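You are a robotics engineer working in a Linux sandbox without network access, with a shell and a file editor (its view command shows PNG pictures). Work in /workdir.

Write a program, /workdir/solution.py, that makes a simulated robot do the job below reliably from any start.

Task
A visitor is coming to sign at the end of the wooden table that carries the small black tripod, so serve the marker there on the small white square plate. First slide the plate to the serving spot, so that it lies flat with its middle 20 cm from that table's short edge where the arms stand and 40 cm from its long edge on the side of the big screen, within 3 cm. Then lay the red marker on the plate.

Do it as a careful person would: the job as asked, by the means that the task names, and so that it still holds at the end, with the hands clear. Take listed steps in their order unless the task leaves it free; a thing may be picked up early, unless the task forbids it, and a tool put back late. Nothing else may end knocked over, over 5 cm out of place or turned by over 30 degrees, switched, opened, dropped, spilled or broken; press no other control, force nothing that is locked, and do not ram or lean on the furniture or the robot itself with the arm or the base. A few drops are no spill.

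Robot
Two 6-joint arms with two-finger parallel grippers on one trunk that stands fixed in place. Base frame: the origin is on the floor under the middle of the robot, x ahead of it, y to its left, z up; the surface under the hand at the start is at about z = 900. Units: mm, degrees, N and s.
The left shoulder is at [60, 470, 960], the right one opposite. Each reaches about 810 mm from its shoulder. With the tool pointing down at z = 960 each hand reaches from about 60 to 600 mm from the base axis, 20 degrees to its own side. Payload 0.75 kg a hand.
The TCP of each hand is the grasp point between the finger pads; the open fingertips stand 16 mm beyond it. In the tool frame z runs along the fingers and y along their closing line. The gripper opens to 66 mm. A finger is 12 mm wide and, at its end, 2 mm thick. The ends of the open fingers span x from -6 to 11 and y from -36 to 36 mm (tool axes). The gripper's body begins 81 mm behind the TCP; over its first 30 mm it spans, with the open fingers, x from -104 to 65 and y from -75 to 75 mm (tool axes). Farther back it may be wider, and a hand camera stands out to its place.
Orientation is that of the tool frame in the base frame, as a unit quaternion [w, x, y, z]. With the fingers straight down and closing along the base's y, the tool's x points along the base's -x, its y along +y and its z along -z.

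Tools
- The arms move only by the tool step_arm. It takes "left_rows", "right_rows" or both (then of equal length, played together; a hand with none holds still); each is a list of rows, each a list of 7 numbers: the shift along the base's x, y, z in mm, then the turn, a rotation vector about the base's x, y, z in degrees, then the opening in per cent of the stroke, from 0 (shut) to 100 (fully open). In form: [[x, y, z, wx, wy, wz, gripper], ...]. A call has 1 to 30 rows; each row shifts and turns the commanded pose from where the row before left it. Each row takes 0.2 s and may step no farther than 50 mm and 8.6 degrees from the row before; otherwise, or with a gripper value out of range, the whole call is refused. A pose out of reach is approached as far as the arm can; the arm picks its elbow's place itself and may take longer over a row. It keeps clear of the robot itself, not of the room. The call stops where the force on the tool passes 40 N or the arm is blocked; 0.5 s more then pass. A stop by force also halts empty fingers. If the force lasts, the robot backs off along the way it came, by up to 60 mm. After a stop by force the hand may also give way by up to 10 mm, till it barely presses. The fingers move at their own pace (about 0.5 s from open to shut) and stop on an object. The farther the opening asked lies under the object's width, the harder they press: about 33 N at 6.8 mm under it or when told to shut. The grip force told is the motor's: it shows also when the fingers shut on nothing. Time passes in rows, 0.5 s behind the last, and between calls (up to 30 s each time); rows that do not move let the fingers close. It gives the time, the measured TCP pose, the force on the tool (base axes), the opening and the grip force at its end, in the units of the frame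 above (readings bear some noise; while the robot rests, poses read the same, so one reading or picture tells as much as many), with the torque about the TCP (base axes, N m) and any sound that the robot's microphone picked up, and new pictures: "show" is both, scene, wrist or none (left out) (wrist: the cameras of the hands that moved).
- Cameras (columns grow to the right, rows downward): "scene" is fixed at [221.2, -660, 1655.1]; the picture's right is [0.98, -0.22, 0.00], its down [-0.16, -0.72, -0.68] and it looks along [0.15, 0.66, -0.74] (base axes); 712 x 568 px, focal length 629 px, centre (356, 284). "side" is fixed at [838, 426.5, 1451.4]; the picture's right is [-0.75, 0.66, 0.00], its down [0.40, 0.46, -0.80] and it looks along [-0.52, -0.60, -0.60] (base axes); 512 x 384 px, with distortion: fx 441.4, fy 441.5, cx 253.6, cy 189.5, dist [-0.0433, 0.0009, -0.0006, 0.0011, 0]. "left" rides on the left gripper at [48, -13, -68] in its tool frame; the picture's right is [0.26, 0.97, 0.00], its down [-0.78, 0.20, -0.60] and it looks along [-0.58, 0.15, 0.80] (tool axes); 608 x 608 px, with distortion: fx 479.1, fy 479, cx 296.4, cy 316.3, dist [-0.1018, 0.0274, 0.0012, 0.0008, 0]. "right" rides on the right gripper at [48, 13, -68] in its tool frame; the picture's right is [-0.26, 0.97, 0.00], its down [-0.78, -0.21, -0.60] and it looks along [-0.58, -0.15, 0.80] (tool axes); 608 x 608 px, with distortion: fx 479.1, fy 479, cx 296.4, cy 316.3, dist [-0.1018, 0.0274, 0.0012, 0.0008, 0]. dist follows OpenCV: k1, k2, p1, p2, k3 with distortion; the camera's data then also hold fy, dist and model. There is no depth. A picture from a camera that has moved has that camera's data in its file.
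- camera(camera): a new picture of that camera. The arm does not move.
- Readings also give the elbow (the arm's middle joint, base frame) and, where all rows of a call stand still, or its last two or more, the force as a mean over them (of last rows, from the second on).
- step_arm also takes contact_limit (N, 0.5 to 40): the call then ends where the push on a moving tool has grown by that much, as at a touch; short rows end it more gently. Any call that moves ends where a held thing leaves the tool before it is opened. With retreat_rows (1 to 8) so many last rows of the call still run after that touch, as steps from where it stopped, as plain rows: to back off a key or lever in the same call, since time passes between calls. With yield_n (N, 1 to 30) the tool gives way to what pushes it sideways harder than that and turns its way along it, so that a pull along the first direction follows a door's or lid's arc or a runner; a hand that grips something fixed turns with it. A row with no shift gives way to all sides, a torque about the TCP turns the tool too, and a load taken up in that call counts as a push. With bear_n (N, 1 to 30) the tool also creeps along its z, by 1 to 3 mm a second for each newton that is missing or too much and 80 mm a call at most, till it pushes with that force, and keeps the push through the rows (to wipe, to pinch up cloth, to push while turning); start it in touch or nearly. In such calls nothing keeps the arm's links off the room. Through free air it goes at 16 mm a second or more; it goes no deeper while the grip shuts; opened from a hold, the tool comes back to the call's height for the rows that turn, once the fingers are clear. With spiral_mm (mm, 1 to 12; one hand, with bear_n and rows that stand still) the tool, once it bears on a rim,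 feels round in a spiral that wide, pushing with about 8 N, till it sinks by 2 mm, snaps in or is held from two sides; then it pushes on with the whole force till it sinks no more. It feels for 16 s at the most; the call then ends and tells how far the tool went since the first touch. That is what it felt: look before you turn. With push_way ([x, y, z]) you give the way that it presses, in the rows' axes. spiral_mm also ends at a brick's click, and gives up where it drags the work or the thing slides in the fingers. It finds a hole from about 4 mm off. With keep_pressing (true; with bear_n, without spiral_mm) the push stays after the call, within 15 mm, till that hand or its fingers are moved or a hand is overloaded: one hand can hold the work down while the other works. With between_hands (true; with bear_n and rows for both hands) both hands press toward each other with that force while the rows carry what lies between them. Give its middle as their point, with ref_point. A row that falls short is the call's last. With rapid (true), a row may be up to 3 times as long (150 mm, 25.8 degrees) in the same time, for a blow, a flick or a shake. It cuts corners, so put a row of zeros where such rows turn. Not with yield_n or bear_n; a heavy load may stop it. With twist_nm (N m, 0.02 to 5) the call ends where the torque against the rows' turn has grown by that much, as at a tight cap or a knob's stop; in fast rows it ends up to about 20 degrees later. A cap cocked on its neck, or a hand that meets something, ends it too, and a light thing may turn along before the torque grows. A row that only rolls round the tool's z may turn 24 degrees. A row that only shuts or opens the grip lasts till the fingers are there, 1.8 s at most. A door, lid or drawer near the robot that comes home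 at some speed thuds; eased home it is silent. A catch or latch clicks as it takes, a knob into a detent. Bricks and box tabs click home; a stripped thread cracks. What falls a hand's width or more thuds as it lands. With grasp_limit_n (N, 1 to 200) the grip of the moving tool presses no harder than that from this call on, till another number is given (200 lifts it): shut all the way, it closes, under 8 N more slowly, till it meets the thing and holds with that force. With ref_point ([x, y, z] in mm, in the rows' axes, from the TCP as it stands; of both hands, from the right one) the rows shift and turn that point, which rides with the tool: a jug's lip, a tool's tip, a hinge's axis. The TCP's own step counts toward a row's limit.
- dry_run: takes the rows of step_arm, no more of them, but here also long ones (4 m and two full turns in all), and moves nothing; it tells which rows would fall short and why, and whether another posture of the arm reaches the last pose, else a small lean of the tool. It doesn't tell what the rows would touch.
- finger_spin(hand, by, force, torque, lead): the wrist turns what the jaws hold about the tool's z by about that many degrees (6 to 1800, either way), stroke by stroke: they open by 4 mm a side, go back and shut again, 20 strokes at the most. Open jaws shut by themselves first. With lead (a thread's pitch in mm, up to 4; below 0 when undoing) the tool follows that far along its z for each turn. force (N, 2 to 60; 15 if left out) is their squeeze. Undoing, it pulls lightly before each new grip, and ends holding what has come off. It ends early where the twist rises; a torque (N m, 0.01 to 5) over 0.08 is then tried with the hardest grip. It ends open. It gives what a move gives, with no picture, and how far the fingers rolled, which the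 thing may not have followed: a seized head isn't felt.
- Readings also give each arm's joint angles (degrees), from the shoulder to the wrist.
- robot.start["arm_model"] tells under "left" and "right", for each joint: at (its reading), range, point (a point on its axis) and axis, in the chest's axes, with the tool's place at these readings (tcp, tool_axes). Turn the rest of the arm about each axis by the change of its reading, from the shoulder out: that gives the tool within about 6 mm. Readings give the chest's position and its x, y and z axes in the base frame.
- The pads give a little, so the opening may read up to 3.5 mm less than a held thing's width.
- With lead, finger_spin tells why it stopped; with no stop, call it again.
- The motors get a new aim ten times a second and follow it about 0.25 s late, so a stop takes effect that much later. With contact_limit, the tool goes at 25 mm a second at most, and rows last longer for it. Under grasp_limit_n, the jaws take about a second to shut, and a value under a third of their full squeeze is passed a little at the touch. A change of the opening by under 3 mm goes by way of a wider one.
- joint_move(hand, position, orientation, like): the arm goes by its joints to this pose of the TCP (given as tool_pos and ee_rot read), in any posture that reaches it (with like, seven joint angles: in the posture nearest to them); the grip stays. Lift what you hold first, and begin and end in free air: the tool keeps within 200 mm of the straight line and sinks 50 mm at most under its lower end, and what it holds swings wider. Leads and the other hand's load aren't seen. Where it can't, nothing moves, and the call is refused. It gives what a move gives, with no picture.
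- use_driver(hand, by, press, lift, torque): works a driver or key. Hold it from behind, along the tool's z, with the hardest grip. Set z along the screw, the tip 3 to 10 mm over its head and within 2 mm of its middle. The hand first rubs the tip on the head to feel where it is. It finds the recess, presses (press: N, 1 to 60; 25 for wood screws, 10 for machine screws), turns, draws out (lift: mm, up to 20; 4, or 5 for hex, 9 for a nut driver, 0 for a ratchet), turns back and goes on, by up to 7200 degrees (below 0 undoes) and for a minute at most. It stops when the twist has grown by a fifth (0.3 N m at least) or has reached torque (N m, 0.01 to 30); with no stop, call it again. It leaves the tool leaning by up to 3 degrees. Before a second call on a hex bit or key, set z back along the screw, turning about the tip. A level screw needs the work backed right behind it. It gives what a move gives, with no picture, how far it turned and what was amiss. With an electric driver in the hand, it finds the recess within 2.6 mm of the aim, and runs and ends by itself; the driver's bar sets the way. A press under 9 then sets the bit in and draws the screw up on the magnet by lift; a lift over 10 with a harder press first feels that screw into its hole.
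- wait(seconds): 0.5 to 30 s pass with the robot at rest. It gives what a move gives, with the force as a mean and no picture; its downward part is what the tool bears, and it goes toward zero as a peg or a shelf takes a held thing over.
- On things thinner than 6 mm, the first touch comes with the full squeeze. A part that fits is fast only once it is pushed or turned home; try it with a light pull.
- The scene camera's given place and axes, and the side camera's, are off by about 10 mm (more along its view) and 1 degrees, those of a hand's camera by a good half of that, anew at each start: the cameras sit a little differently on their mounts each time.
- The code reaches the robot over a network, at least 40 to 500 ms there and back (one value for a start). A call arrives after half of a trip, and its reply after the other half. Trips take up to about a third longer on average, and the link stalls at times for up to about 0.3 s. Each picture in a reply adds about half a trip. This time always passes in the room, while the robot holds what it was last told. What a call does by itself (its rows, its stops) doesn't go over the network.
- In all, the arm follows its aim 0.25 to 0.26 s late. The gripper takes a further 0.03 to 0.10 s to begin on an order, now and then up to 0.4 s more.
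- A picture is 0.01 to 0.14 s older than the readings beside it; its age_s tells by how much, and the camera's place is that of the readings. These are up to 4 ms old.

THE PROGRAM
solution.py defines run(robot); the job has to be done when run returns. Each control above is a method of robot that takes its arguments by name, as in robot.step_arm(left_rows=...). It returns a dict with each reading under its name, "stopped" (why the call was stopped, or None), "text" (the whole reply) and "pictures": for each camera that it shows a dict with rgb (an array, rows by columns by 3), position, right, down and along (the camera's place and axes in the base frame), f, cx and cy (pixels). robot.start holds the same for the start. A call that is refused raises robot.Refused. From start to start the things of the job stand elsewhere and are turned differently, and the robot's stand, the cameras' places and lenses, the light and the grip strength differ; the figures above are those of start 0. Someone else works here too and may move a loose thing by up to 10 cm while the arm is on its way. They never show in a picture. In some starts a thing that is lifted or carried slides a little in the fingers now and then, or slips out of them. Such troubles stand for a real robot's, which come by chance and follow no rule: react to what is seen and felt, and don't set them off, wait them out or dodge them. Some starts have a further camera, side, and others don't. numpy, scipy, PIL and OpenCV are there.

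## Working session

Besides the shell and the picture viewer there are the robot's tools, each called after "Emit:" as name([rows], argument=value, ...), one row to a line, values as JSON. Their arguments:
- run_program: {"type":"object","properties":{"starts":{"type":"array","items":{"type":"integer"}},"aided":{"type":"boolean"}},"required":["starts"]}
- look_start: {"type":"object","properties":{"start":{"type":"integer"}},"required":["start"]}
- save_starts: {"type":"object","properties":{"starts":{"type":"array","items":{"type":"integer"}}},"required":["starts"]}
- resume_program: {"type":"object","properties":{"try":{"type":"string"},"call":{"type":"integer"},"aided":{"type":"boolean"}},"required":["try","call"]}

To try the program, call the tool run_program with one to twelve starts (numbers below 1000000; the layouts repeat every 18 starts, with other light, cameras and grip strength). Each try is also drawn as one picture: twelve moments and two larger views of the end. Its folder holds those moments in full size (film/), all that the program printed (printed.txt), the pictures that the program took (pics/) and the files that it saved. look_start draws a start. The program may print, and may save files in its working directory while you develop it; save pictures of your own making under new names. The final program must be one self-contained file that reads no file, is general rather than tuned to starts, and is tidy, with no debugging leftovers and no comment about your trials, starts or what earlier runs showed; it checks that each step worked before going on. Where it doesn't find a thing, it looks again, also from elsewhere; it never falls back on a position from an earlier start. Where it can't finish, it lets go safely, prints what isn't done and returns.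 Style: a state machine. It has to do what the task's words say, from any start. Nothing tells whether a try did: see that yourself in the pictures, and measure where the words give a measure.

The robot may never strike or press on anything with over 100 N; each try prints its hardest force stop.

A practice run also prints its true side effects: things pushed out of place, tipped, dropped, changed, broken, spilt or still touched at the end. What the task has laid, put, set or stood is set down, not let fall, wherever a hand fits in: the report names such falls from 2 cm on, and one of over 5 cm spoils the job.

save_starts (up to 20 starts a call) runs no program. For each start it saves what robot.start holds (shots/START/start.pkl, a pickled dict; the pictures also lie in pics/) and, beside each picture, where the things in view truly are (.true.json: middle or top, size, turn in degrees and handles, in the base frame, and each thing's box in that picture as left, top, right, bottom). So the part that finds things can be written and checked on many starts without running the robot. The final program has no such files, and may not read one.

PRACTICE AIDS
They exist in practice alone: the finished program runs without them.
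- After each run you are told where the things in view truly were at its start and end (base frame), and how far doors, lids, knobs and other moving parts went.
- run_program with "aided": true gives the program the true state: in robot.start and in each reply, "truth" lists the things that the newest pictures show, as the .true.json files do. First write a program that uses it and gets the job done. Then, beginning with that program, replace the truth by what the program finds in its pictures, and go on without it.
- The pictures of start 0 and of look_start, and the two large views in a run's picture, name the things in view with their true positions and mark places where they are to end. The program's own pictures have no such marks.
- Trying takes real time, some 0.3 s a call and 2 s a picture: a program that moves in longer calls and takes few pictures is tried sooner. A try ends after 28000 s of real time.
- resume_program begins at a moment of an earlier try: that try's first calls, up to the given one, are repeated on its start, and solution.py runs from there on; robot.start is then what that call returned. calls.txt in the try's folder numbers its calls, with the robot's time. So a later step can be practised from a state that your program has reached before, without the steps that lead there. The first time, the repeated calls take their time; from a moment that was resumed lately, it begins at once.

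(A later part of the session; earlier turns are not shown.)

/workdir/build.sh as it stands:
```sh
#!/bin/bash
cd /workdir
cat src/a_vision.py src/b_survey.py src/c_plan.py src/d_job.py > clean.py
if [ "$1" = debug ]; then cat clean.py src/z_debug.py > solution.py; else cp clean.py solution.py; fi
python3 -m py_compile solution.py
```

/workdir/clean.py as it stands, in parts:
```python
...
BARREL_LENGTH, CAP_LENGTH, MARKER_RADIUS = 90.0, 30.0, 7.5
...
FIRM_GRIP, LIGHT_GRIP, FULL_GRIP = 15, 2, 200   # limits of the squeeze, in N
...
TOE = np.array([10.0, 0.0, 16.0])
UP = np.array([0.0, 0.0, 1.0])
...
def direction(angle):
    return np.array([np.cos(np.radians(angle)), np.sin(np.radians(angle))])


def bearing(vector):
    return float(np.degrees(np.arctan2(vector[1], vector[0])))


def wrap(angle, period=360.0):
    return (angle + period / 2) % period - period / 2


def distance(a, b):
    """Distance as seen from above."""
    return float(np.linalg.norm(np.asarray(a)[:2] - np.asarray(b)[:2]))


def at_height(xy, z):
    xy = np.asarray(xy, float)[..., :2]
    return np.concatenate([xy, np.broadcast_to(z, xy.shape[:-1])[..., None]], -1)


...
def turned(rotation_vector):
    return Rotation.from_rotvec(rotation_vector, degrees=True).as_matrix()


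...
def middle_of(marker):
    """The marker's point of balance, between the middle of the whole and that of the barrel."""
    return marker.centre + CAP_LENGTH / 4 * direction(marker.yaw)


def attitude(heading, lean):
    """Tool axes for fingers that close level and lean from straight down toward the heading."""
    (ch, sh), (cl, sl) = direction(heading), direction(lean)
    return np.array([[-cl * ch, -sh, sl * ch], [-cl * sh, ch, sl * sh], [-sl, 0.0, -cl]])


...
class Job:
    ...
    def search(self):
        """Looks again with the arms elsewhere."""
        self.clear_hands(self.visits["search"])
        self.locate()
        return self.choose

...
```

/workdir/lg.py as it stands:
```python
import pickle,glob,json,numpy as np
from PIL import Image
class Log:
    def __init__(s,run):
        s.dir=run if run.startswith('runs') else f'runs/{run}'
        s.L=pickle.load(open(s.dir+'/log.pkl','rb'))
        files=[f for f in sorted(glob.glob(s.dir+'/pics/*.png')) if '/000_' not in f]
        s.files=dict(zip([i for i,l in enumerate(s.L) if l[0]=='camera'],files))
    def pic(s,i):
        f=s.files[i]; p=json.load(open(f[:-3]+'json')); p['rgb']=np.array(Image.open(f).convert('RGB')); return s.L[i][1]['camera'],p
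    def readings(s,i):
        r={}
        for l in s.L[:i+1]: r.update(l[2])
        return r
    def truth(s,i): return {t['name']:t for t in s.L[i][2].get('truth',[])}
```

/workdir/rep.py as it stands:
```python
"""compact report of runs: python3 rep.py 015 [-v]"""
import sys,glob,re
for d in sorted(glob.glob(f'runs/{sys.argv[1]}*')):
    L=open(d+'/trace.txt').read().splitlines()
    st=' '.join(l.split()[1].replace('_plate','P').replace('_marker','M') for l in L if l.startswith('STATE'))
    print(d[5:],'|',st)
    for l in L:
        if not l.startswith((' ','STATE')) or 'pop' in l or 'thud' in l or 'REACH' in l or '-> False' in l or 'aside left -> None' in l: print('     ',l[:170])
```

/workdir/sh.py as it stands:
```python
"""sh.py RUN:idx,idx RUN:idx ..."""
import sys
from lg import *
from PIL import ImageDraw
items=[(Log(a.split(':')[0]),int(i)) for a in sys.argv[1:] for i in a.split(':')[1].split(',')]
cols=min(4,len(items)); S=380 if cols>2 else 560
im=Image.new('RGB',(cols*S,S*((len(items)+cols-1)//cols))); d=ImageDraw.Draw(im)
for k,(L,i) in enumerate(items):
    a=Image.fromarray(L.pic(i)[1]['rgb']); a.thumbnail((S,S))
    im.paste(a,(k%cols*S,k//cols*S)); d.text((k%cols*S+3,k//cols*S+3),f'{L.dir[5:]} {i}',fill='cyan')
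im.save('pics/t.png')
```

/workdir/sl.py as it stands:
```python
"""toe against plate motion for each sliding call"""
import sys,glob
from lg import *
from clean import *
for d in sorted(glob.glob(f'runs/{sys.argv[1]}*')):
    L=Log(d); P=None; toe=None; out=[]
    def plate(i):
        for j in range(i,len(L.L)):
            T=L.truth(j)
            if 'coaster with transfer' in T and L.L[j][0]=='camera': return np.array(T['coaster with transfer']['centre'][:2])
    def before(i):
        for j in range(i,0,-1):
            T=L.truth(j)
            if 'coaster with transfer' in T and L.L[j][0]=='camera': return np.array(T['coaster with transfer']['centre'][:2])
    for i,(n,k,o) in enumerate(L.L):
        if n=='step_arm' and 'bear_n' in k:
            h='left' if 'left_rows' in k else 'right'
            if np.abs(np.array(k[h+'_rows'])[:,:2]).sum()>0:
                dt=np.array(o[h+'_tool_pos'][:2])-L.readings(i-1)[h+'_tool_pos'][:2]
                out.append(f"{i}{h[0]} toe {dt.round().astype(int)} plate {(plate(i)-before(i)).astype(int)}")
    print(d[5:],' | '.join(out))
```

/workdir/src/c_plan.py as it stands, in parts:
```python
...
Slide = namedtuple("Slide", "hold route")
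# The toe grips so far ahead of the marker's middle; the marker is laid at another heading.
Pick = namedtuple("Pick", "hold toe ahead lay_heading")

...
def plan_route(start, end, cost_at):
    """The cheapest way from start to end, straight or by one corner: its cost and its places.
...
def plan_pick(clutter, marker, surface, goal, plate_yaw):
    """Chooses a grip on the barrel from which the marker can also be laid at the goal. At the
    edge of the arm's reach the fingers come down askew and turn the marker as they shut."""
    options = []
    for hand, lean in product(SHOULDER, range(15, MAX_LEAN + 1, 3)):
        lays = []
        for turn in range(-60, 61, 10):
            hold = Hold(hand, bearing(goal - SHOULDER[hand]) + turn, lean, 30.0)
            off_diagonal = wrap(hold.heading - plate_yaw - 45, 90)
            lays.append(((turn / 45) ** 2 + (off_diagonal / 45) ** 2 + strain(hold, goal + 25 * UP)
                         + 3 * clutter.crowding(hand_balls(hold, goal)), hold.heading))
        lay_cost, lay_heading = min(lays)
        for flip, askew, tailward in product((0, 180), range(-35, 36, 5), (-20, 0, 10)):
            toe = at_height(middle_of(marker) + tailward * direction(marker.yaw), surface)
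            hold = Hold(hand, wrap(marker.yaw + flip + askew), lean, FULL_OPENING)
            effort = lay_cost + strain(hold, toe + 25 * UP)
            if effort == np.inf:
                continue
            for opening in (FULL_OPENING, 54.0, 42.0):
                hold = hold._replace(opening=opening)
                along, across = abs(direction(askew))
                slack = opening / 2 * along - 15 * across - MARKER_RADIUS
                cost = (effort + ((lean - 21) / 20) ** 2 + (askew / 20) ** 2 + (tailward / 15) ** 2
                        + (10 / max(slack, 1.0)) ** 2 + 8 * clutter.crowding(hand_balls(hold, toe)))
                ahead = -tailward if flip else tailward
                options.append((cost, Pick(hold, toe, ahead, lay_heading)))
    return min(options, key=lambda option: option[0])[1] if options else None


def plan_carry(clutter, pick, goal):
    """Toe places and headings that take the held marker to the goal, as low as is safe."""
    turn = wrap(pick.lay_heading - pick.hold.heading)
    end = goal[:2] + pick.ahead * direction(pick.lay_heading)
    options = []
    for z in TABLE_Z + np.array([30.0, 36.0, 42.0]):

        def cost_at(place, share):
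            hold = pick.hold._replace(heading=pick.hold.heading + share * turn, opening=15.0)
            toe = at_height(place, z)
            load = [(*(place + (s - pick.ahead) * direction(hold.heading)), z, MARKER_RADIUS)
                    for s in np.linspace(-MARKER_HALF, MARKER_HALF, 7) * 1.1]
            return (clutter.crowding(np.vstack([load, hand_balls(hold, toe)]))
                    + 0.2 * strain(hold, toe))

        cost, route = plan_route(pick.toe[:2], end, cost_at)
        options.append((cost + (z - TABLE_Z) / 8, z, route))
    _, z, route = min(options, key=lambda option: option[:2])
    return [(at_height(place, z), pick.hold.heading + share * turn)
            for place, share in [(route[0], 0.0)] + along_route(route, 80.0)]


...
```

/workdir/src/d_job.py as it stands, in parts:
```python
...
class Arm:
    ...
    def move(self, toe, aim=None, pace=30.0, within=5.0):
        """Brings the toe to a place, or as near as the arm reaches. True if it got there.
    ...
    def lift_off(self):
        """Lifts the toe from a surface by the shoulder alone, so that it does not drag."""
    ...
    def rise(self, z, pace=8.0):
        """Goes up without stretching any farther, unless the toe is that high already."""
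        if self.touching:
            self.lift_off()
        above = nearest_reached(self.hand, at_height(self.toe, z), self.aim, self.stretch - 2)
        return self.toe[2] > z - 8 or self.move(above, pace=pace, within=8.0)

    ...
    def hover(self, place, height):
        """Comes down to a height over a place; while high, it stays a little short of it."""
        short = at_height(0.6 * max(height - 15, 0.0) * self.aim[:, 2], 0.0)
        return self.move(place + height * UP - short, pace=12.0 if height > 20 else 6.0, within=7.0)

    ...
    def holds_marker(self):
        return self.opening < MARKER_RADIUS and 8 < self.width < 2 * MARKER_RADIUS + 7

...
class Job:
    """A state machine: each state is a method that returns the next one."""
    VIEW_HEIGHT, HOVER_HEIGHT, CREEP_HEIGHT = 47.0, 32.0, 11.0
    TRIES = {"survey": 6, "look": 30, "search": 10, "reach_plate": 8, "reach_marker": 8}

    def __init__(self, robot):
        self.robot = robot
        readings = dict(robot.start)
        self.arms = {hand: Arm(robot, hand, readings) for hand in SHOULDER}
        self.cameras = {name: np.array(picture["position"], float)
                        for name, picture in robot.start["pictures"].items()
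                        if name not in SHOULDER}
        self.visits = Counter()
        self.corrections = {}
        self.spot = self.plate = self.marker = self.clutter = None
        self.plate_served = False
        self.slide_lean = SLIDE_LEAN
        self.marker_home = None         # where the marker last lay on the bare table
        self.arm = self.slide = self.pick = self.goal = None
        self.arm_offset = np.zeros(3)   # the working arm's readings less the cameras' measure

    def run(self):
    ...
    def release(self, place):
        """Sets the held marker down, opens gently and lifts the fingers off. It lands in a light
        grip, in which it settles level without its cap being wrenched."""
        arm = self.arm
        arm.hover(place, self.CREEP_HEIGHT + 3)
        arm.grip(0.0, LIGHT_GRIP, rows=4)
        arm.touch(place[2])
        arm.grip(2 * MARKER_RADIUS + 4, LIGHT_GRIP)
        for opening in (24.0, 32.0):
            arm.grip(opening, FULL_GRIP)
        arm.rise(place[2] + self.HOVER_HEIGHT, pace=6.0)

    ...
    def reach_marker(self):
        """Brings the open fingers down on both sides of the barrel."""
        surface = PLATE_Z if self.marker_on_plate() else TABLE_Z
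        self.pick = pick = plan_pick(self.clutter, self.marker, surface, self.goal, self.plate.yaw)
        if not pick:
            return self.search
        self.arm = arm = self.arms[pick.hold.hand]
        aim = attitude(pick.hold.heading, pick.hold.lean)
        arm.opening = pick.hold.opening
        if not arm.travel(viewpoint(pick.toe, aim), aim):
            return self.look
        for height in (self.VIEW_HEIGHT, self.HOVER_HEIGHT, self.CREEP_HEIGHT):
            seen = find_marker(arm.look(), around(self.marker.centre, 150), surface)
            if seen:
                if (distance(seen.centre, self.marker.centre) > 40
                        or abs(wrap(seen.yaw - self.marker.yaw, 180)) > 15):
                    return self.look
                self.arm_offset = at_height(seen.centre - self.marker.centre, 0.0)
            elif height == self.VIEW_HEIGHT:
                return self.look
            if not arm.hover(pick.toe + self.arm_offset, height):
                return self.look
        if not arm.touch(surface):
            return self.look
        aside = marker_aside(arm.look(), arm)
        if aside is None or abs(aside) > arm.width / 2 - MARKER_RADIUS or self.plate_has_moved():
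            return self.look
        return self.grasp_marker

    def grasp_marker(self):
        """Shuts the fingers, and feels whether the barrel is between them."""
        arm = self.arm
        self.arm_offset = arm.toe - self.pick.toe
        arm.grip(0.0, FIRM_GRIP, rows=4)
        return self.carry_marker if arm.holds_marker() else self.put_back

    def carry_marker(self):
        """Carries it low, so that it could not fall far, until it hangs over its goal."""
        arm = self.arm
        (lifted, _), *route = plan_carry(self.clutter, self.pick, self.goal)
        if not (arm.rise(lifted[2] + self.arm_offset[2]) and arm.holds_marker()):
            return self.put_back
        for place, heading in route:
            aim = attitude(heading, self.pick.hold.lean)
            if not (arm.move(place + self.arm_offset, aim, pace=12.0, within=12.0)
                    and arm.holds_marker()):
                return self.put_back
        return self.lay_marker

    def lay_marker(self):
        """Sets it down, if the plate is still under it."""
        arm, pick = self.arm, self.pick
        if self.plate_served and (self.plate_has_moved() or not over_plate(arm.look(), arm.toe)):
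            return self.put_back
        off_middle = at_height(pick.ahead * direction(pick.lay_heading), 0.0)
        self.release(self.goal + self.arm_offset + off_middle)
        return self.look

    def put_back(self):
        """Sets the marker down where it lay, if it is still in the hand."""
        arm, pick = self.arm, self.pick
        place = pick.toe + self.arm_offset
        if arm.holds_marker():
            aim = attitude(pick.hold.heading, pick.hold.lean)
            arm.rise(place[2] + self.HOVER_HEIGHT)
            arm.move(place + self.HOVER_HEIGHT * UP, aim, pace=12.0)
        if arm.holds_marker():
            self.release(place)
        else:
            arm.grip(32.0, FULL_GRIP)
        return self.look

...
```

```bash
cd /workdir; python3 rep.py 025 | grep -v Done; python3 sl.py 025_start139; grep -v "find_\|mount" runs/025_start139/trace.txt | sed -n 18,125p | cut -c1-150
```

```text
025_start130 | survey look reachP slideP look reachM graspM carryM layM look finish
025_start131 | survey look reachP slideP look reachM graspM carryM layM look finish
025_start132 | survey look reachP slideP look reachM graspM carryM layM look finish
025_start133 | survey look reachP slideP look reachP slideP look reachM graspM carryM layM look finish
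025_start134 | survey look reachP slideP look reachM graspM carryM layM look finish
025_start135 | survey look reachP slideP look reachM graspM carryM layM look finish
025_start136 | survey look reachP slideP look reachM graspM carryM layM look finish
025_start137 | survey look reachP slideP look reachM graspM carryM layM look finish
025_start138 | survey look reachP look reachP slideP look reachM graspM carryM layM look finish
           over_plate right -> False
025_start139 | survey look reachP look reachP slideP look reachM graspM carryM layM look reachM graspM carryM layM look finish
           over_plate right -> False
025_start140 | survey look reachP slideP look reachM graspM carryM layM look finish
025_start141 | survey look reachP slideP look reachM graspM carryM layM look finish
025_start139 30r toe [-6 37] plate [-6 37] | 34r toe [-15  48] plate [-15  48]
  13 t=20.8 r n=12 d=[ 53.  59. -53.] g=0  -> toe=[ 484.5 -179.4  935.6] F=[-13.  -9.  -1.] w=0.0  
  14 camera {'camera': 'right'} P=[524.0, -88.0, 903.0]/149 M=[656.0, 180.0, 907.0]/-74
     over_plate right -> False
STATE look
  15 t=23.1 r n=8 d=[-2. -1. 81.] g=0  -> toe=[ 487.7 -179.   999.9] F=[ -2.  -1. -10.] w=0.0  
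  16 t=25.9 r n=11 d=[-160. -105.   48.] g=100  -> toe=[ 322.7 -285.9 1067.3] F=[13.  8.  5.] w=65.7  
  17 camera {'camera': 'scene'} P=[524.0, -88.0, 903.0]/149 M=[656.0, 180.0, 907.0]/-74
  18 camera {'camera': 'side'} P=[524.0, -88.0, 903.0]/149 M=[656.0, 180.0, 907.0]/-74
  19 camera {'camera': 'left'} P=[524.0, -88.0, 903.0]/149 M=[656.0, 180.0, 907.0]/-74
  20 camera {'camera': 'right'} P=[524.0, -88.0, 903.0]/149 M=[656.0, 180.0, 907.0]/-74
STATE reach_plate
     plan_slide  -> Slide(hold=Hold(hand='right', heading=46.49734017257822, lean=33, opening=0.0), route=[([525., -92.]), ([513.4, -48.2]), ([501.8, 
  21 t=33.0 r n=12 d=[146. 134. -71.] g=100  -> toe=[ 467.4 -149.9  995.1] F=[-14.  -9.  -3.] w=65.7  
  22 camera {'camera': 'right'} P=[524.0, -88.0, 903.0]/149 M=[656.0, 180.0, 907.0]/-74
  23 t=36.2 r n=12 d=[ 45.  55. -60.] g=0  -> toe=[514.6 -96.6 932.4] F=[-15. -14.  -2.] w=0.0  
  24 camera {'camera': 'right'} P=[524.0, -88.0, 903.0]/149 M=[656.0, 180.0, 907.0]/-74
     over_plate right -> True
  25 t=38.3 r n=7 d=[  4.   5. -16.] g=0  -> toe=[519.6 -90.7 918.8] F=[-7. -7.  3.] w=0.0  
  26 t=40.5 r n=8 d=[0. 0. 0.] g=0 B -> toe=[521.1 -87.9 909.4] F=[4. 4. 6.] w=0.0  
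  27 t=42.6 r n=8 d=[0. 0. 0.] g=0 B -> toe=[521.5 -87.5 905.9] F=[5. 3. 8.] w=0.0  
  28 t=44.8 r n=8 d=[0. 0. 0.] g=0 B -> toe=[521.6 -87.4 905.7] F=[5. 4. 8.] w=0.0  
  29 camera {'camera': 'right'} P=[524.0, -88.0, 903.0]/149 M=[656.0, 180.0, 907.0]/-74
     over_plate right -> True
STATE slide_plate
  30 t=47.5 r n=10 d=[-12.  44.   0.] g=0 B -> toe=[515.7 -50.1 905.5] F=[-13. -17.   6.] w=0.0  
  31 camera {'camera': 'right'} P=[518.0, -51.0, 903.0]/146 M=[656.0, 180.0, 907.0]/-74
     over_plate right -> True
  32 camera {'camera': 'scene'} P=[518.0, -51.0, 903.0]/146 M=[656.0, 180.0, 907.0]/-74
  33 camera {'camera': 'side'} P=[518.0, -51.0, 903.0]/146 M=[656.0, 180.0, 907.0]/-74
  34 t=50.8 r n=11 d=[-19.  49.   0.] g=0 B -> toe=[500.8  -2.2 905.4] F=[-12. -20.   8.] w=0.0  
  35 camera {'camera': 'right'} P=[503.0, -3.0, 903.0]/146 M=[656.0, 180.0, 907.0]/-74
     over_plate right -> True
  36 camera {'camera': 'scene'} P=[503.0, -3.0, 903.0]/146 M=[656.0, 180.0, 907.0]/-74
  37 camera {'camera': 'side'} P=[503.0, -3.0, 903.0]/146 M=[656.0, 180.0, 907.0]/-74
  38 t=53.1 r n=6 d=[ 1.  1. 28.] g=0  -> toe=[496.2   1.3 905.7] F=[-1. -4. -1.] w=0.0  
  39 t=54.3 r n=3 d=[ 0.  0. 11.] g=0  -> toe=[493.4   3.5 905.8] F=[ 8.  8. -3.] w=0.0  
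  40 t=55.5 r n=3 d=[ 0.  0. 11.] g=0  -> toe=[492.8   3.7 910. ] F=[ 6.  7. -6.] w=0.0  
  41 t=56.6 r n=3 d=[ 0.  0. 11.] g=0  -> toe=[493.2   4.1 919. ] F=[ 8.  8. -4.] w=0.0  
  42 t=58.8 r n=8 d=[-3. -3. 22.] g=0  -> toe=[489.2   4.1 945. ] F=[-4. -5. -9.] w=0.0  
  43 t=60.7 r n=6 d=[ -0.  -8. -14.] g=0  -> toe=[488.   -4.1 932.9] F=[15. 16.  0.] w=0.0  
STATE look
  44 t=62.9 r n=8 d=[-13. -13.  73.] g=0  -> toe=[ 477.3  -14.7 1001.7] F=[ -2.  -0. -10.] w=0.0  
  45 t=66.5 r n=15 d=[-150. -268.   42.] g=100  -> toe=[ 320.8 -288.  1074.1] F=[11.  9.  4.] w=66.0  
  46 camera {'camera': 'scene'} P=[499.0, 0.0, 903.0]/146 M=[656.0, 180.0, 907.0]/-74
  47 camera {'camera': 'side'} P=[499.0, 0.0, 903.0]/146 M=[656.0, 180.0, 907.0]/-74
  48 camera {'camera': 'left'} P=[499.0, 0.0, 903.0]/146 M=[656.0, 180.0, 907.0]/-74
  49 camera {'camera': 'right'} P=[499.0, 0.0, 903.0]/146 M=[656.0, 180.0, 907.0]/-74
STATE reach_marker
     plan_pick  -> Pick(hold=Hold(hand='left', heading=-8.8498164504758, lean=39, opening=66.0), toe=([656.6, 176.6, 900. ]), ahead=10, lay_heading=-6
  50 t=74.1 l n=14 d=[242. -97. -70.] g=100  -> toe=[568.4 189.3 988.7] F=[-15.  11.  -2.] w=66.3  
  51 camera {'camera': 'left'} P=[499.0, 0.0, 903.0]/146 M=[656.0, 180.0, 907.0]/-74
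  52 t=76.8 l n=10 d=[ 57.  -7. -44.] g=100  -> toe=[625.7 178.8 942.7] F=[-19.  11.  -2.] w=66.3  
  53 camera {'camera': 'left'} P=[499.0, 0.0, 903.0]/146 M=[656.0, 180.0, 907.0]/-74
  54 t=78.5 l n=5 d=[  5.   1. -11.] g=100  -> toe=[630.5 179.5 931.6] F=[-19.  12.  -1.] w=66.3  
  55 camera {'camera': 'left'} P=[499.0, 0.0, 903.0]/146 M=[656.0, 180.0, 907.0]/-74
  56 t=80.8 l n=8 d=[  1.   1. -28.] g=100  -> toe=[633.  178.2 909.7] F=[ 2. -3.  6.] w=66.3  
  57 t=83.0 l n=8 d=[0. 0. 0.] g=100 B -> toe=[633.1 178.4 902.9] F=[ 4. -3.  6.] w=66.3  
  58 t=85.1 l n=8 d=[0. 0. 0.] g=100 B -> toe=[633.6 178.2 900.9] F=[ 0. -1.  7.] w=65.5  
  59 t=87.3 l n=8 d=[0. 0. 0.] g=100 B -> toe=[633.5 178.3 900.9] F=[ 3. -4.  8.] w=65.8  
  60 camera {'camera': 'left'} P=[499.0, 0.0, 903.0]/146 M=[656.0, 180.0, 907.0]/-74
     marker_aside left -> 2.6210918114143933
  61 camera {'camera': 'scene'} P=[499.0, 0.0, 903.0]/146 M=[656.0, 180.0, 907.0]/-74
  62 camera {'camera': 'side'} P=[499.0, 0.0, 903.0]/146 M=[656.0, 180.0, 907.0]/-74
STATE grasp_marker
  63 t=91.4 l n=4 d=[0. 0. 0.] g=0  -> toe=[633.6 178.9 899.3] F=[ 5. -4.  6.] w=13.1  
STATE carry_marker
     plan_carry  -> [(([656.6, 176.6, 930. ]), -8.8498164504758), (([634.1, 137.6, 930. ]), (-19.604206479609804)), (([611.6,  98.6, 930. ]), (-30.358
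  64 t=93.6 l n=6 d=[ 1. -1. 28.] g=0  -> toe=[633.5 179.1 899.8] F=[ 7. -5. -5.] w=13.1  
  65 t=94.8 l n=3 d=[ 1. -0. 11.] g=0  -> toe=[633.8 180.2 905.4] F=[ 3. -0. -7.] w=13.1  
  66 t=96.9 l n=8 d=[ 0. -1. 29.] g=0  -> toe=[635.2 179.6 932.8] F=[-1.  0. -9.] w=13.1  
  67 t=99.1 l n=8 d=[-27. -40.  -8.] g=0  -> toe=[609.6 139.7 930.4] F=[ 19. -12.  -1.] w=13.1  
  68 t=101.3 l n=8 d=[-18. -41. -18.] g=0  -> toe=[589.3  99.5 935.4] F=[-14.  10.   0.] w=13.0  
  69 t=104.1 l n=11 d=[-57. -51.  13.] g=0  -> toe=[533.   47.9 927.8] F=[ 7. -6. -5.] w=13.1  
  70 t=106.9 l n=11 d=[-49. -59. -15.] g=0  -> toe=[482.5 -11.7 933.6] F=[-18.  16.  -3.] w=13.1  
STATE lay_marker
  71 camera {'camera': 'scene'} P=[499.0, 0.0, 903.0]/146 M=[489.0, -42.0, 928.0]/-156
  72 camera {'camera': 'side'} P=[499.0, 0.0, 903.0]/146 M=[489.0, -42.0, 928.0]/-156
  73 camera {'camera': 'left'} P=[499.0, 0.0, 903.0]/146 M=[489.0, -42.0, 928.0]/-156
     over_plate left -> True
  74 t=109.4 l n=7 d=[ -2.   5. -19.] g=0  -> toe=[483.1  -9.2 921.1] F=[ 5. -4.  8.] w=13.0  
  75 t=110.8 l n=4 d=[0. 0. 0.] g=0  -> toe=[482.7  -8.6 919. ] F=[ 4. -3.  6.] w=13.9  
  76 t=113.0 l n=8 d=[0. 0. 0.] g=0 B -> toe=[483.3  -8.7 914.7] F=[ 3. -3.  7.] w=13.9  
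  77 t=115.2 l n=8 d=[0. 0. 0.] g=0 B -> toe=[483.2  -8.8 914.4] F=[ 6. -4.  8.] w=13.9  
  78 t=116.1 l n=2 d=[0. 0. 0.] g=29  -> toe=[482.9  -9.1 914. ] F=[-8.  8.  2.] w=18.6  
  79 t=117.3 l n=2 d=[0. 0. 0.] g=36  -> toe=[483.8  -8.6 914. ] F=[-9.  8.  2.] w=24.3  
  80 t=118.5 l n=2 d=[0. 0. 0.] g=48  -> toe=[484.9  -8.1 914.1] F=[1. 2. 6.] w=32.3  
  81 t=120.2 l n=6 d=[ 1. -1. 28.] g=48  -> toe=[483.9  -7.8 914.7] F=[ 5. -5. -5.] w=32.3  
  82 t=121.4 l n=3 d=[ 0. -0. 11.] g=48  -> toe=[482.2  -9.6 918.8] F=[ 9. -9. -4.] w=32.4  
  83 t=122.5 l n=3 d=[ 0. -0. 11.] g=48  -> toe=[482.9 -10.3 929.9] F=[ 9. -9. -4.] w=32.4  
  84 t=124.3 l n=6 d=[  1.  -1. -14.] g=48  -> toe=[483.   -9.9 939.5] F=[-15.  15.  -4.] w=32.4  
STATE look
  85 t=126.5 l n=8 d=[-7. 10. 86.] g=48  -> toe=[ 477.9   -3.7 1001.6] F=[-2.  0. -9.] w=32.4  
  86 t=130.3 l n=16 d=[-150.  284.   42.] g=100  -> toe=[ 323.1  285.3 1073.3] F=[13. -9.  6.] w=66.0  
  87 camera {'camera': 'scene'} P=[493.0, -2.0, 903.0]/146 M=[485.0, -41.0, 913.0]/-160
  88 camera {'camera': 'side'} P=[493.0, -2.0, 903.0]/146 M=[485.0, -41.0, 913.0]/-160
  89 camera {'camera': 'left'} P=[493.0, -2.0, 903.0]/146 M=[485.0, -41.0, 913.0]/-160
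  90 camera {'camera': 'right'} P=[493.0, -2.0, 903.0]/146 M=[485.0, -41.0, 913.0]/-160
STATE reach_marker
     plan_pick  -> Pick(hold=Hold(hand='left', heading=-64.66633764239806, lean=39, opening=66.0), toe=([482.4, -35.7, 906. ]), ahead=0, lay_heading=-
  91 t=137.5 l n=14 d=[ 117. -241.  -79.] g=100  -> toe=[443.1  46.  991.3] F=[-12.  12.  -2.] w=66.0  
  92 camera {'camera': 'left'} P=[493.0, -2.0, 903.0]/146 M=[485.0, -41.0, 913.0]/-160
  93 t=140.6 l n=12 d=[ 34. -77. -43.] g=100  -> toe=[476.6 -32.5 949.3] F=[-17.  18.  -3.] w=66.0  
  94 camera {'camera': 'left'} P=[493.0, -2.0, 903.0]/146 M=[485.0, -41.0, 913.0]/-160
  95 t=142.3 l n=5 d=[  3.   3. -18.] g=100  -> toe=[479.  -33.6 936.3] F=[ 5. -5.  7.] w=66.0  
  96 camera {'camera': 'left'} P=[493.0, -2.0, 903.0]/146 M=[485.0, -41.0, 913.0]/-160
  97 t=144.6 l n=8 d=[  7. -13. -13.] g=100  -> toe=[486.9 -41.9 916.7] F=[-17.  19.  -2.] w=66.0  
  98 t=146.7 l n=8 d=[0. 0. 0.] g=100 B -> toe=[489.7 -44.7 909.8] F=[ 5. -4.  9.] w=66.0  
  99 t=148.9 l n=8 d=[0. 0. 0.] g=100 B -> toe=[490.2 -45.2 909.8] F=[ 5. -4. 10.] w=66.0  
```

```bash
cd /workdir; awk '/^  46 /,/^  63 /' runs/025_start139/trace.txt | grep -v "camera {" | cut -c1-130; awk '/^  100 /,0' runs/025_start139/trace.txt | grep -v find_ | cut -c1-120; python3 sh.py 025_start139:51,53,55,60,71,72,73,87
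```

```text
     find_plate scene [501.  -2.] 55
     find_plate side [501.  -2.] 55
     find_plate left [513. -41.] 60
     find_plate right [501.   1.] 55
     find_marker scene [640.9 171.9] 16
     find_marker side [638.6 171.5] 16
     find_marker left [629.7 161.9] 18
     find_marker right [646.8 178.5] 18
STATE reach_marker
     plan_pick  -> Pick(hold=Hold(hand='left', heading=-8.8498164504758, lean=39, opening=66.0), toe=([656.6, 176.6, 900. ]), ahea
  50 t=74.1 l n=14 d=[242. -97. -70.] g=100  -> toe=[568.4 189.3 988.7] F=[-15.  11.  -2.] w=66.3  
     find_marker left [620.4 172.2] 18
  52 t=76.8 l n=10 d=[ 57.  -7. -44.] g=100  -> toe=[625.7 178.8 942.7] F=[-19.  11.  -2.] w=66.3  
     find_marker left [619.6 172.7] 18
  54 t=78.5 l n=5 d=[  5.   1. -11.] g=100  -> toe=[630.5 179.5 931.6] F=[-19.  12.  -1.] w=66.3  
     find_marker left [618.  173.4] 18
  56 t=80.8 l n=8 d=[  1.   1. -28.] g=100  -> toe=[633.  178.2 909.7] F=[ 2. -3.  6.] w=66.3  
  57 t=83.0 l n=8 d=[0. 0. 0.] g=100 B -> toe=[633.1 178.4 902.9] F=[ 4. -3.  6.] w=66.3  
  58 t=85.1 l n=8 d=[0. 0. 0.] g=100 B -> toe=[633.6 178.2 900.9] F=[ 0. -1.  7.] w=65.5  
  59 t=87.3 l n=8 d=[0. 0. 0.] g=100 B -> toe=[633.5 178.3 900.9] F=[ 3. -4.  8.] w=65.8  
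     marker_aside left -> 2.6210918114143933
     find_plate scene [499.  -4.] 55
     find_plate side [499.  -4.] 55
STATE grasp_marker
  63 t=91.4 l n=4 d=[0. 0. 0.] g=0  -> toe=[633.6 178.9 899.3] F=[ 5. -4.  6.] w=13.1  
  100 camera {'camera': 'left'} P=[494.0, -3.0, 903.0]/146 M=[485.0, -42.0, 913.0]/-160
     marker_aside left -> -0.6521739130434783
  101 camera {'camera': 'scene'} P=[494.0, -3.0, 903.0]/146 M=[485.0, -42.0, 913.0]/-160
  102 camera {'camera': 'side'} P=[494.0, -3.0, 903.0]/146 M=[485.0, -42.0, 913.0]/-160
STATE grasp_marker
  103 t=153.4 l n=4 d=[0. 0. 0.] g=0  -> toe=[487.8 -49.  912.3] F=[ 12. -14.  11.] w=13.4  
STATE carry_marker
     plan_carry  -> [(([482.4, -35.7, 930. ]), -64.66633764239806), (([488.7, -20.4, 930. ]), (-66.09160664966879)), (([
  104 t=155.4 l n=6 d=[ 1. -1. 29.] g=0  -> toe=[487.  -47.8 912.8] F=[ 15. -17.   0.] w=13.3  
  105 t=156.6 l n=3 d=[ 0. -0. 12.] g=0  -> toe=[487.5 -46.9 915.7] F=[ 20. -23.  -1.] w=13.3  
  106 t=157.8 l n=3 d=[ 0. -0. 12.] g=0  -> toe=[488.1 -46.5 922.4] F=[ 3. -4. -8.] w=13.3  
  107 t=159.7 l n=7 d=[-10.  12.   7.] g=0  -> toe=[480.5 -35.5 934.8] F=[ 19. -21.  -0.] w=13.3  
  108 t=161.5 l n=6 d=[ 19.   4. -21.] g=0  -> toe=[496.1 -31.  938.3] F=[-20.  19.  -4.] w=13.3  
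  109 t=163.3 l n=6 d=[ 5. 19. 16.] g=0  -> toe=[500.8 -12.7 929.7] F=[ 22. -20.  -0.] w=13.3  
STATE lay_marker
  110 camera {'camera': 'scene'} P=[489.0, -2.0, 903.0]/142 M=[494.0, -6.0, 930.0]/-158
  111 camera {'camera': 'side'} P=[489.0, -2.0, 903.0]/142 M=[494.0, -6.0, 930.0]/-158
  112 camera {'camera': 'left'} P=[489.0, -2.0, 903.0]/142 M=[494.0, -6.0, 930.0]/-158
     over_plate left -> True
  113 t=165.7 l n=6 d=[ -0.  -4. -33.] g=0  -> toe=[501.2 -14.2 922.6] F=[-14.  14.  -0.] w=13.3  
  114 t=167.1 l n=4 d=[0. 0. 0.] g=0  -> toe=[501.5 -14.3 922.5] F=[-11.  11.   0.] w=13.5  
  115 t=169.2 l n=8 d=[0. 0. 0.] g=0 B -> toe=[503.2 -16.6 914.6] F=[ 3. -4.  6.] w=13.5  
  116 t=171.4 l n=8 d=[0. 0. 0.] g=0 B -> toe=[503.5 -17.1 914. ] F=[-4.  3.  3.] w=13.5  
  117 t=173.1 l n=2 d=[0. 0. 0.] g=29  -> toe=[504.2 -17.5 914.1] F=[ 12. -10.  10.] w=18.7  
  118 t=174.2 l n=2 d=[0. 0. 0.] g=36  -> toe=[504.9 -17.3 914.3] F=[11. -8.  8.] w=23.4  
  119 t=175.2 l n=2 d=[0. 0. 0.] g=48  -> toe=[505.8 -16.3 914.5] F=[-6.  6.  2.] w=31.1  
  120 t=176.9 l n=6 d=[ 1. -1. 29.] g=48  -> toe=[504.6 -15.8 915.4] F=[ 14. -11.  -3.] w=31.3  
  121 t=178.1 l n=3 d=[ 0. -0. 11.] g=48  -> toe=[504.1 -15.2 919.3] F=[ 2. -2. -7.] w=31.3  
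  122 t=179.3 l n=3 d=[ 0. -0. 11.] g=48  -> toe=[504.7 -16.  930.7] F=[ 5. -4. -7.] w=31.3  
  123 t=181.3 l n=7 d=[-9.  9.  7.] g=48  -> toe=[497.3 -10.4 945. ] F=[ 20. -17.  -1.] w=31.3  
STATE look
  124 t=183.3 l n=7 d=[-14.  14.  62.] g=48  -> toe=[ 483.8    2.9 1003. ] F=[ 3. -3. -7.] w=31.3  
  125 t=187.1 l n=16 d=[-155.  279.   41.] g=100  -> toe=[ 320.4  288.1 1072. ] F=[ 8. -6.  2.] w=65.4  
  126 camera {'camera': 'scene'} P=[482.0, -5.0, 903.0]/143 M=[492.0, -12.0, 913.0]/-161
  127 camera {'camera': 'side'} P=[482.0, -5.0, 903.0]/143 M=[492.0, -12.0, 913.0]/-161
  128 camera {'camera': 'left'} P=[482.0, -5.0, 903.0]/143 M=[492.0, -12.0, 913.0]/-161
  129 camera {'camera': 'right'} P=[482.0, -5.0, 903.0]/143 M=[492.0, -12.0, 913.0]/-161
STATE finish
Done: the plate lies 19 mm from the spot, the marker 7 mm from its middle.
```

View /workdir/pics/t.png

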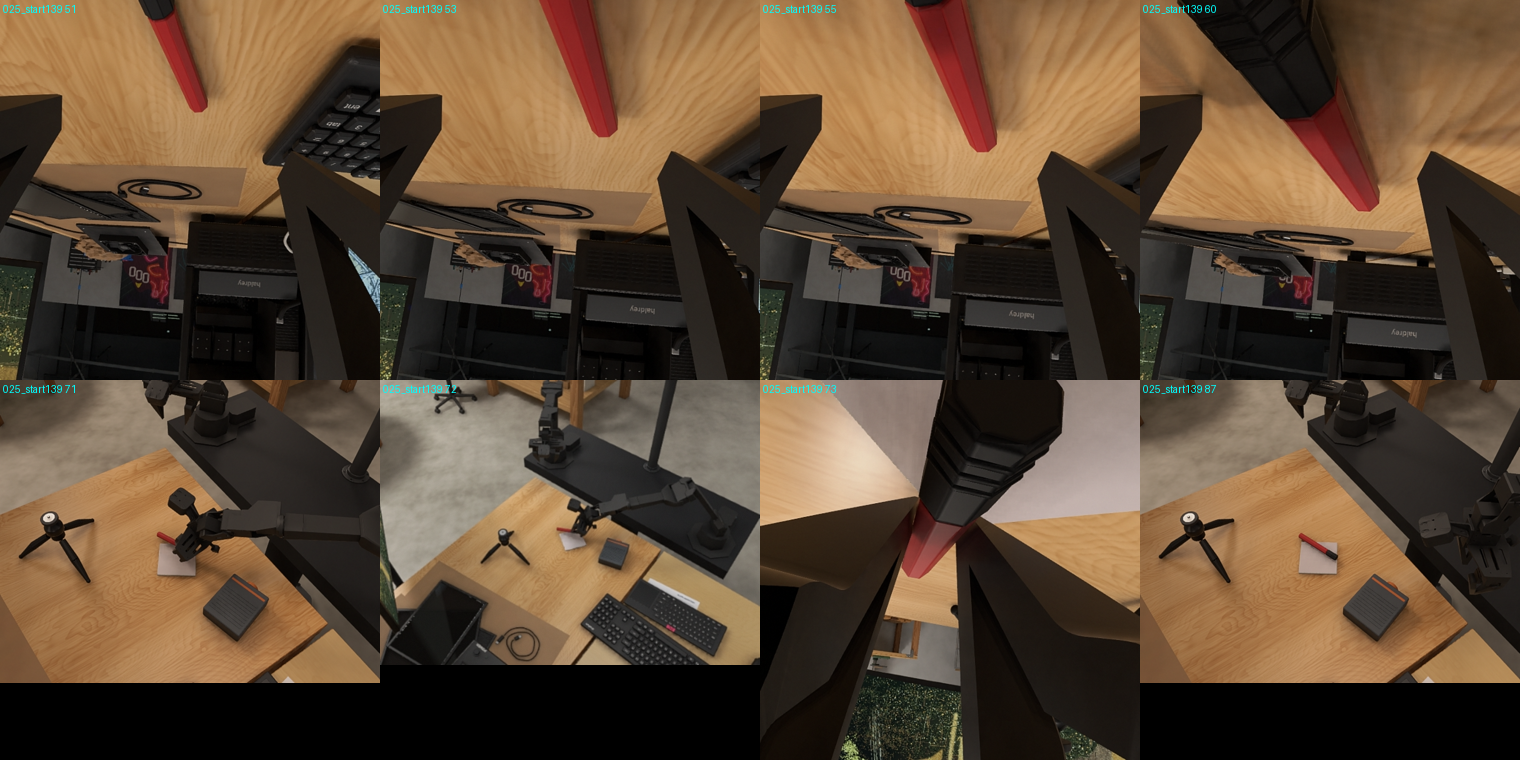

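```bash
cd /workdir; cat > off.py <<'E'
import sys,glob,re
from lg import *
from clean import *
rows=[]
for d in sorted(sum([glob.glob(f'runs/{a}*') for a in sys.argv[1:]],[])):
    try: L=Log(d); T=open(d+'/trace.txt').read().splitlines()
    except Exception: continue
    def tr(i,step):
        j=i
        while 0<j<len(L.L):
            t=L.truth(j)
            if L.L[j][0]=='camera' and 'red marker' in t:
                m=t['red marker']; u=direction(m['yaw']+90)
                p=t.get('coaster with transfer',{}).get('centre',[np.nan]*3)
                return np.array(m['centre'][:2])-7.5*u,u,np.array(p[:2])
            j+=step
    def toe(i,h):
        r=L.readings(i); R=Rotation.from_quat(np.roll(r[h+'_ee_rot'],-1)).as_matrix()
        return np.array(r[h+'_tool_pos'])+R@TOE,bearing(R[:,1])-90
    g=None; n=0; last=None
    for k,l in enumerate(T):
        m=re.match(r'  (\d+) ',l)
        if m: n=int(m.group(1))
        if 'plan_pick' in l:
            hand=re.search("hand='(\w+)'",l).group(1); lean=int(re.search("lean=(\d+)",l).group(1)); pt=np.array(eval(re.search(r"toe=\((\[.*?\])",l).group(1))); seen=[]
        if 'find_marker' in l and 'None' not in l and 'hand' in dir() and l.split()[1]==hand: seen.append(np.array([float(x) for x in re.search(r'\[(.*)\]',l).group(1).split()]))
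        if l.startswith('STATE grasp'): g=n+1; sn=list(seen)
        if g and re.match(r'  \d+ t=.* g=29 ',l):
            m0,u,_=tr(g,-1); t0,h0=toe(g,hand); t1,h1=toe(n,hand); m1,u1,p=tr(n,1); p0=tr(n,-1)[2]
            R=turned([0,0,h1-h0])[:2,:2]; e=m1-t1[:2]-R@(m0-t0[:2]); a=lambda v,u:(round(v@u),round(u[0]*v[1]-u[1]*v[0]))
            hc=[a(s-(m0-7.5*u),u) for s in sn[:3]]
            print(d[5:],hand[0],lean,'toe-mid',a(t0[:2]-m0,u),'plan',a(pt[:2]-m0,u),'handcam',hc,'| rigid err',a(e,u1),'now',a(m1-p0,u1),'drag',round(distance(p,p0)))
            rows.append((np.linalg.norm(e),np.linalg.norm(m1-p0))); g=None
print(np.nanmean(rows,0),np.nanmax(rows,0))
E
python3 off.py 01[5-9] 02 2>/dev/null
```

```text
019_start1 l 39 toe-mid (5, -3) plan (11, 4) handcam [(2, -3), (-4, -4), (-4, -4)] | rigid err (-6, 4) now (-1, -3) drag 1
019_start10 l 24 toe-mid (-14, -1) plan (-6, -4) handcam [(-12, -1), (-12, 1), (-13, 1)] | rigid err (0, -4) now (10, -15) drag 4
019_start4 l 36 toe-mid (14, -3) plan (5, -1) handcam [(8, -11), (6, -3), (4, -4)] | rigid err (-7, 10) now (-8, 11) drag 3
020_start111 l 39 toe-mid (6, 0) plan (9, 0) handcam [(-3, 10), (-4, 7), (-5, 6)] | rigid err (5, -9) now (7, -11) drag 4
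020_start113 l 36 toe-mid (1, -1) plan (11, -4) handcam [(-4, -2), (-5, -1), (-6, -1)] | rigid err (-2, 2) now (2, 2) drag 2
020_start114 l 39 toe-mid (3, -8) plan (12, -3) handcam [(-12, -4), (-15, -1), (-7, 1)] | rigid err (0, -9) now (10, -11) drag 5
020_start116 l 39 toe-mid (2, -3) plan (13, 4) handcam [(-6, 4), (-8, 1), (-8, 1)] | rigid err (5, -7) now (13, -8) drag 5
020_start117 l 39 toe-mid (16, -6) plan (13, 0) handcam [(1, -2), (4, -2), (5, -2)] | rigid err (1, -8) now (4, -8) drag 8
020_start120 l 36 toe-mid (-2, -3) plan (5, 4) handcam [(-9, -5), (-11, -4), (-13, -3)] | rigid err (-5, -4) now (11, -6) drag 1
020_start121 l 39 toe-mid (10, -4) plan (10, -6) handcam [(-3, -1), (-1, -1), (-1, 0)] | rigid err (4, -5) now (7, -7) drag 1
020_start7 l 42 toe-mid (10, -9) plan (7, 0) handcam [(3, -4), (2, -2), (2, -2)] | rigid err (3, 1) now (4, 6) drag 6
021_start120 l 33 toe-mid (10, 4) plan (12, -3) handcam [(34, 7), (35, 5), (34, 4)] | rigid err (4, 5) now (-23, 3) drag 4
021_start29 l 48 toe-mid (13, 3) plan (15, -3) handcam [(29, -2), (32, -3), (31, -3)] | rigid err (-2, 4) now (-18, -5) drag 4
024_start111 l 39 toe-mid (7, 1) plan (9, 0) handcam [(-3, 10), (-4, 6), (-5, 6)] | rigid err (8, -4) now (9, -9) drag 3
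024_start121 l 39 toe-mid (0, -1) plan (10, -6) handcam [(-15, 3), (-10, 5), (-9, 5)] | rigid err (5, -9) now (10, -17) drag 6
024_start14 l 36 toe-mid (1, 2) plan (8, 1) handcam [(-6, 1), (-7, 0), (-7, 0)] | rigid err (6, 0) now (11, -4) drag 5
024_start15 l 39 toe-mid (-4, -1) plan (5, -4) handcam [(-13, -1), (-13, 0), (-12, 1)] | rigid err (-1, -7) now (12, -16) drag 5
024_start16 l 24 toe-mid (3, 3) plan (-1, 3) handcam [(10, 0), (5, 2), (6, 1)] | rigid err (-1, 7) now (-3, 5) drag 2
024_start17 l 27 toe-mid (-7, -1) plan (5, 0) handcam [(-4, 0), (-4, -1), (-5, 0)] | rigid err (-1, -1) now (5, -6) drag 1
024_start18 l 36 toe-mid (14, 1) plan (4, -4) handcam [(7, -7), (3, -2), (1, -3)] | rigid err (-5, 13) now (-4, 10) drag 4
024_start7 l 42 toe-mid (11, -7) plan (7, 0) handcam [(3, -4), (2, -2), (3, -2)] | rigid err (-5, 2) now (-1, 6) drag 6
025_start130 l 33 toe-mid (11, -8) plan (-4, -2) handcam [(9, -9), (6, -3), (5, -4)] | rigid err (-3, 6) now (-4, 15) drag 6
025_start131 l 36 toe-mid (3, 1) plan (6, -4) handcam [(-8, 0), (-8, 0), (-8, 0)] | rigid err (-2, 4) now (3, -4) drag 0
025_start132 l 39 toe-mid (2, -6) plan (12, -5) handcam [(3, -9), (11, -3), (-4, 1)] | rigid err (1, -8) now (8, -7) drag 4
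025_start133 l 42 toe-mid (7, -11) plan (4, 3) handcam [(0, -5), (-1, -3), (-1, -3)] | rigid err (5, -6) now (8, 3) drag 5
025_start134 l 42 toe-mid (-8, -4) plan (-2, 6) handcam [(-7, 3), (-7, 1), (-7, 1)] | rigid err (3, -9) now (8, -8) drag 0
025_start135 l 39 toe-mid (-3, -5) plan (5, -2) handcam [(-10, 5), (-10, 3), (-11, 3)] | rigid err (6, -17) now (15, -17) drag 9
025_start136 l 27 toe-mid (-11, 3) plan (4, -6) handcam [(-12, 0), (-8, 2), (-12, 2)] | rigid err (1, -1) now (9, -12) drag 3
025_start137 l 48 toe-mid (-2, 0) plan (-5, 1) handcam [(-7, 1), (-8, 1), (-4, 4)] | rigid err (6, -4) now (5, -5) drag 0
025_start138 l 36 toe-mid (2, -10) plan (4, 1) handcam [(-13, -4), (-17, -4), (-7, -3)] | rigid err (0, -6) now (13, -7) drag 5
025_start139 l 39 toe-mid (-14, 5) plan (7, -3) handcam [(-21, 2), (-22, 3), (-23, 4)] | rigid err (8, -11) now (26, -27) drag 6
025_start139 l 39 toe-mid (15, 0) plan (1, 0) handcam [(9, -1), (4, -2), (8, 0)] | rigid err (-2, -10) now (3, 0) drag 8
025_start140 l 36 toe-mid (4, 5) plan (11, 4) handcam [(-6, 7), (-8, 5), (-9, 5)] | rigid err (2, 4) now (5, -6) drag 4
025_start141 l 36 toe-mid (4, 2) plan (1, -4) handcam [(-5, -1), (-6, 1), (-6, 1)] | rigid err (-1, -2) now (8, -8) drag 8
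[ 7.30657038 12.59568933] [17.75207983 37.7778145 ]
```

```bash
cd /workdir; cp -r src src_v1; grep -h -A1 "STATE grasp" runs/02[0-5]*/trace.txt | grep -o "toe=\[.*\] F" | awk '{print $(NF-1)}' | tr -d ']' | sort -n | tr '\n' ' '; python3 - <<'E'
def sub(p,pairs):
    s=open(p).read()
    for a,b in pairs:
        assert s.count(a)==1,(a,s.count(a))
        s=s.replace(a,b)
    open(p,'w').write(s)
sub('src/c_plan.py',[
('''# The toe grips so far ahead of the marker's middle; the marker is laid at another heading.
Pick = namedtuple("Pick", "hold toe ahead lay_heading")''','''Pick = namedtuple("Pick", "hold toe lay_heading")'''),
("""                ahead = -tailward if flip else tailward
                options.append((cost, Pick(hold, toe, ahead, lay_heading)))
""","""                options.append((cost, Pick(hold, toe, lay_heading)))
"""),
('''def plan_carry(clutter, pick, goal):''','''def plan_carry(clutter, marker, pick, goal):'''),
("""    end = goal[:2] + pick.ahead * direction(pick.lay_heading)
    options = []
""","""    askew = wrap(pick.hold.heading - marker.yaw, 180)
    grip = middle_of(marker) - pick.toe[:2]

    def toe_to_middle(share):
        return np.linalg.norm(grip) * direction(bearing(grip) + askew + share * turn)

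    options = []
"""),
("""            load = [(*(place + (s - pick.ahead) * direction(hold.heading)), z, MARKER_RADIUS)
""","""            middle = place + toe_to_middle(share)
            load = [(*(middle + s * direction(hold.heading)), z, MARKER_RADIUS)
"""),
("plan_route(pick.toe[:2], end, cost_at)","plan_route(pick.toe[:2], goal[:2] - toe_to_middle(1.0), cost_at)"),
])
sub('src/d_job.py',[
("""        self.arm = self.slide = self.pick = self.goal = None
        self.arm_offset = np.zeros(3)   # the working arm's readings less the cameras' measure
""","""        self.arm = self.slide = self.pick = self.goal = self.lay_place = None
"""),
("""        for opening in (24.0, 32.0):
            arm.grip(opening, FULL_GRIP)
        arm.rise(""","""        arm.grip(2 * MARKER_RADIUS + 9, FULL_GRIP)
        arm.lift_off()
        arm.grip(self.CLEAR_OPENING, FULL_GRIP)
        arm.rise("""),
("arm.grip(32.0, FULL_GRIP)","arm.grip(self.CLEAR_OPENING, FULL_GRIP)"),
("""    TRIES = {""","""    CLEAR_OPENING = 36.0
    TRIES = {"""),
("""        for height in (self.VIEW_HEIGHT, self.HOVER_HEIGHT, self.CREEP_HEIGHT):
""","""        place, along = pick.toe, direction(self.marker.yaw)
        for height in (self.VIEW_HEIGHT, self.HOVER_HEIGHT, self.CREEP_HEIGHT):
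"""),
("""                self.arm_offset = at_height(seen.centre - self.marker.centre, 0.0)
""","""                # The hand camera looks along the marker, and judges that distance but roughly.
                shift = seen.centre - self.marker.centre
                place = pick.toe + at_height(shift - 0.5 * (shift @ along) * along, 0.0)
"""),
("arm.hover(pick.toe + self.arm_offset, height)","arm.hover(place, height)"),
("""        self.arm_offset = arm.toe - self.pick.toe
        arm.grip(0.0, FIRM_GRIP, rows=4)
""","""        arm.grip(0.0, FIRM_GRIP, rows=4)
        self.pick = self.pick._replace(toe=at_height(arm.toe, self.pick.toe[2]))
"""),
("""plan_carry(self.clutter, self.pick, self.goal)
        if not (arm.rise(lifted[2] + self.arm_offset[2]) and""","""plan_carry(self.clutter, self.marker, self.pick, self.goal)
        self.lay_place = at_height(route[-1][0], self.goal[2])
        if not (arm.rise(lifted[2]) and"""),
("""            if not (arm.move(place + self.arm_offset, aim, pace=12.0, within=12.0)
                    and arm.holds_marker()):
""","""            if not (arm.move(place, aim, pace=12.0, within=12.0) and arm.holds_marker()):
"""),
("""        arm, pick = self.arm, self.pick
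        if self.plate_served and""","""        arm = self.arm
        if self.plate_served and"""),
("""        off_middle = at_height(pick.ahead * direction(pick.lay_heading), 0.0)
        self.release(self.goal + self.arm_offset + off_middle)
""","""        self.release(self.lay_place)
"""),
("""        arm, pick = self.arm, self.pick
        place = pick.toe + self.arm_offset
        if arm.holds_marker():
            aim = attitude(pick.hold.heading, pick.hold.lean)
            arm.rise(place[2] + self.HOVER_HEIGHT)
            arm.move(place + self.HOVER_HEIGHT * UP, aim, pace=12.0)
""","""        arm, (hold, place, _) = self.arm, self.pick
        if arm.holds_marker():
            arm.rise(place[2] + self.HOVER_HEIGHT)
            arm.move(place + self.HOVER_HEIGHT * UP, attitude(hold.heading, hold.lean), pace=12.0)
"""),
])
E
./build.sh debug; grep -n "arm_offset\|\.ahead" clean.py; awk 'length>100{print FILENAME": "FNR": "length}' clean.py
```

```text
      896.8 897.1 897.1 897.7 897.8 897.9 898.1 898.7 899.1 899.1 899.2 899.3 899.7 899.7 899.9 900.3 900.3 900.7 900.7 900.8 900.8 901.3 902.3 902.6 902.8 902.9 903.4 912.3 
```

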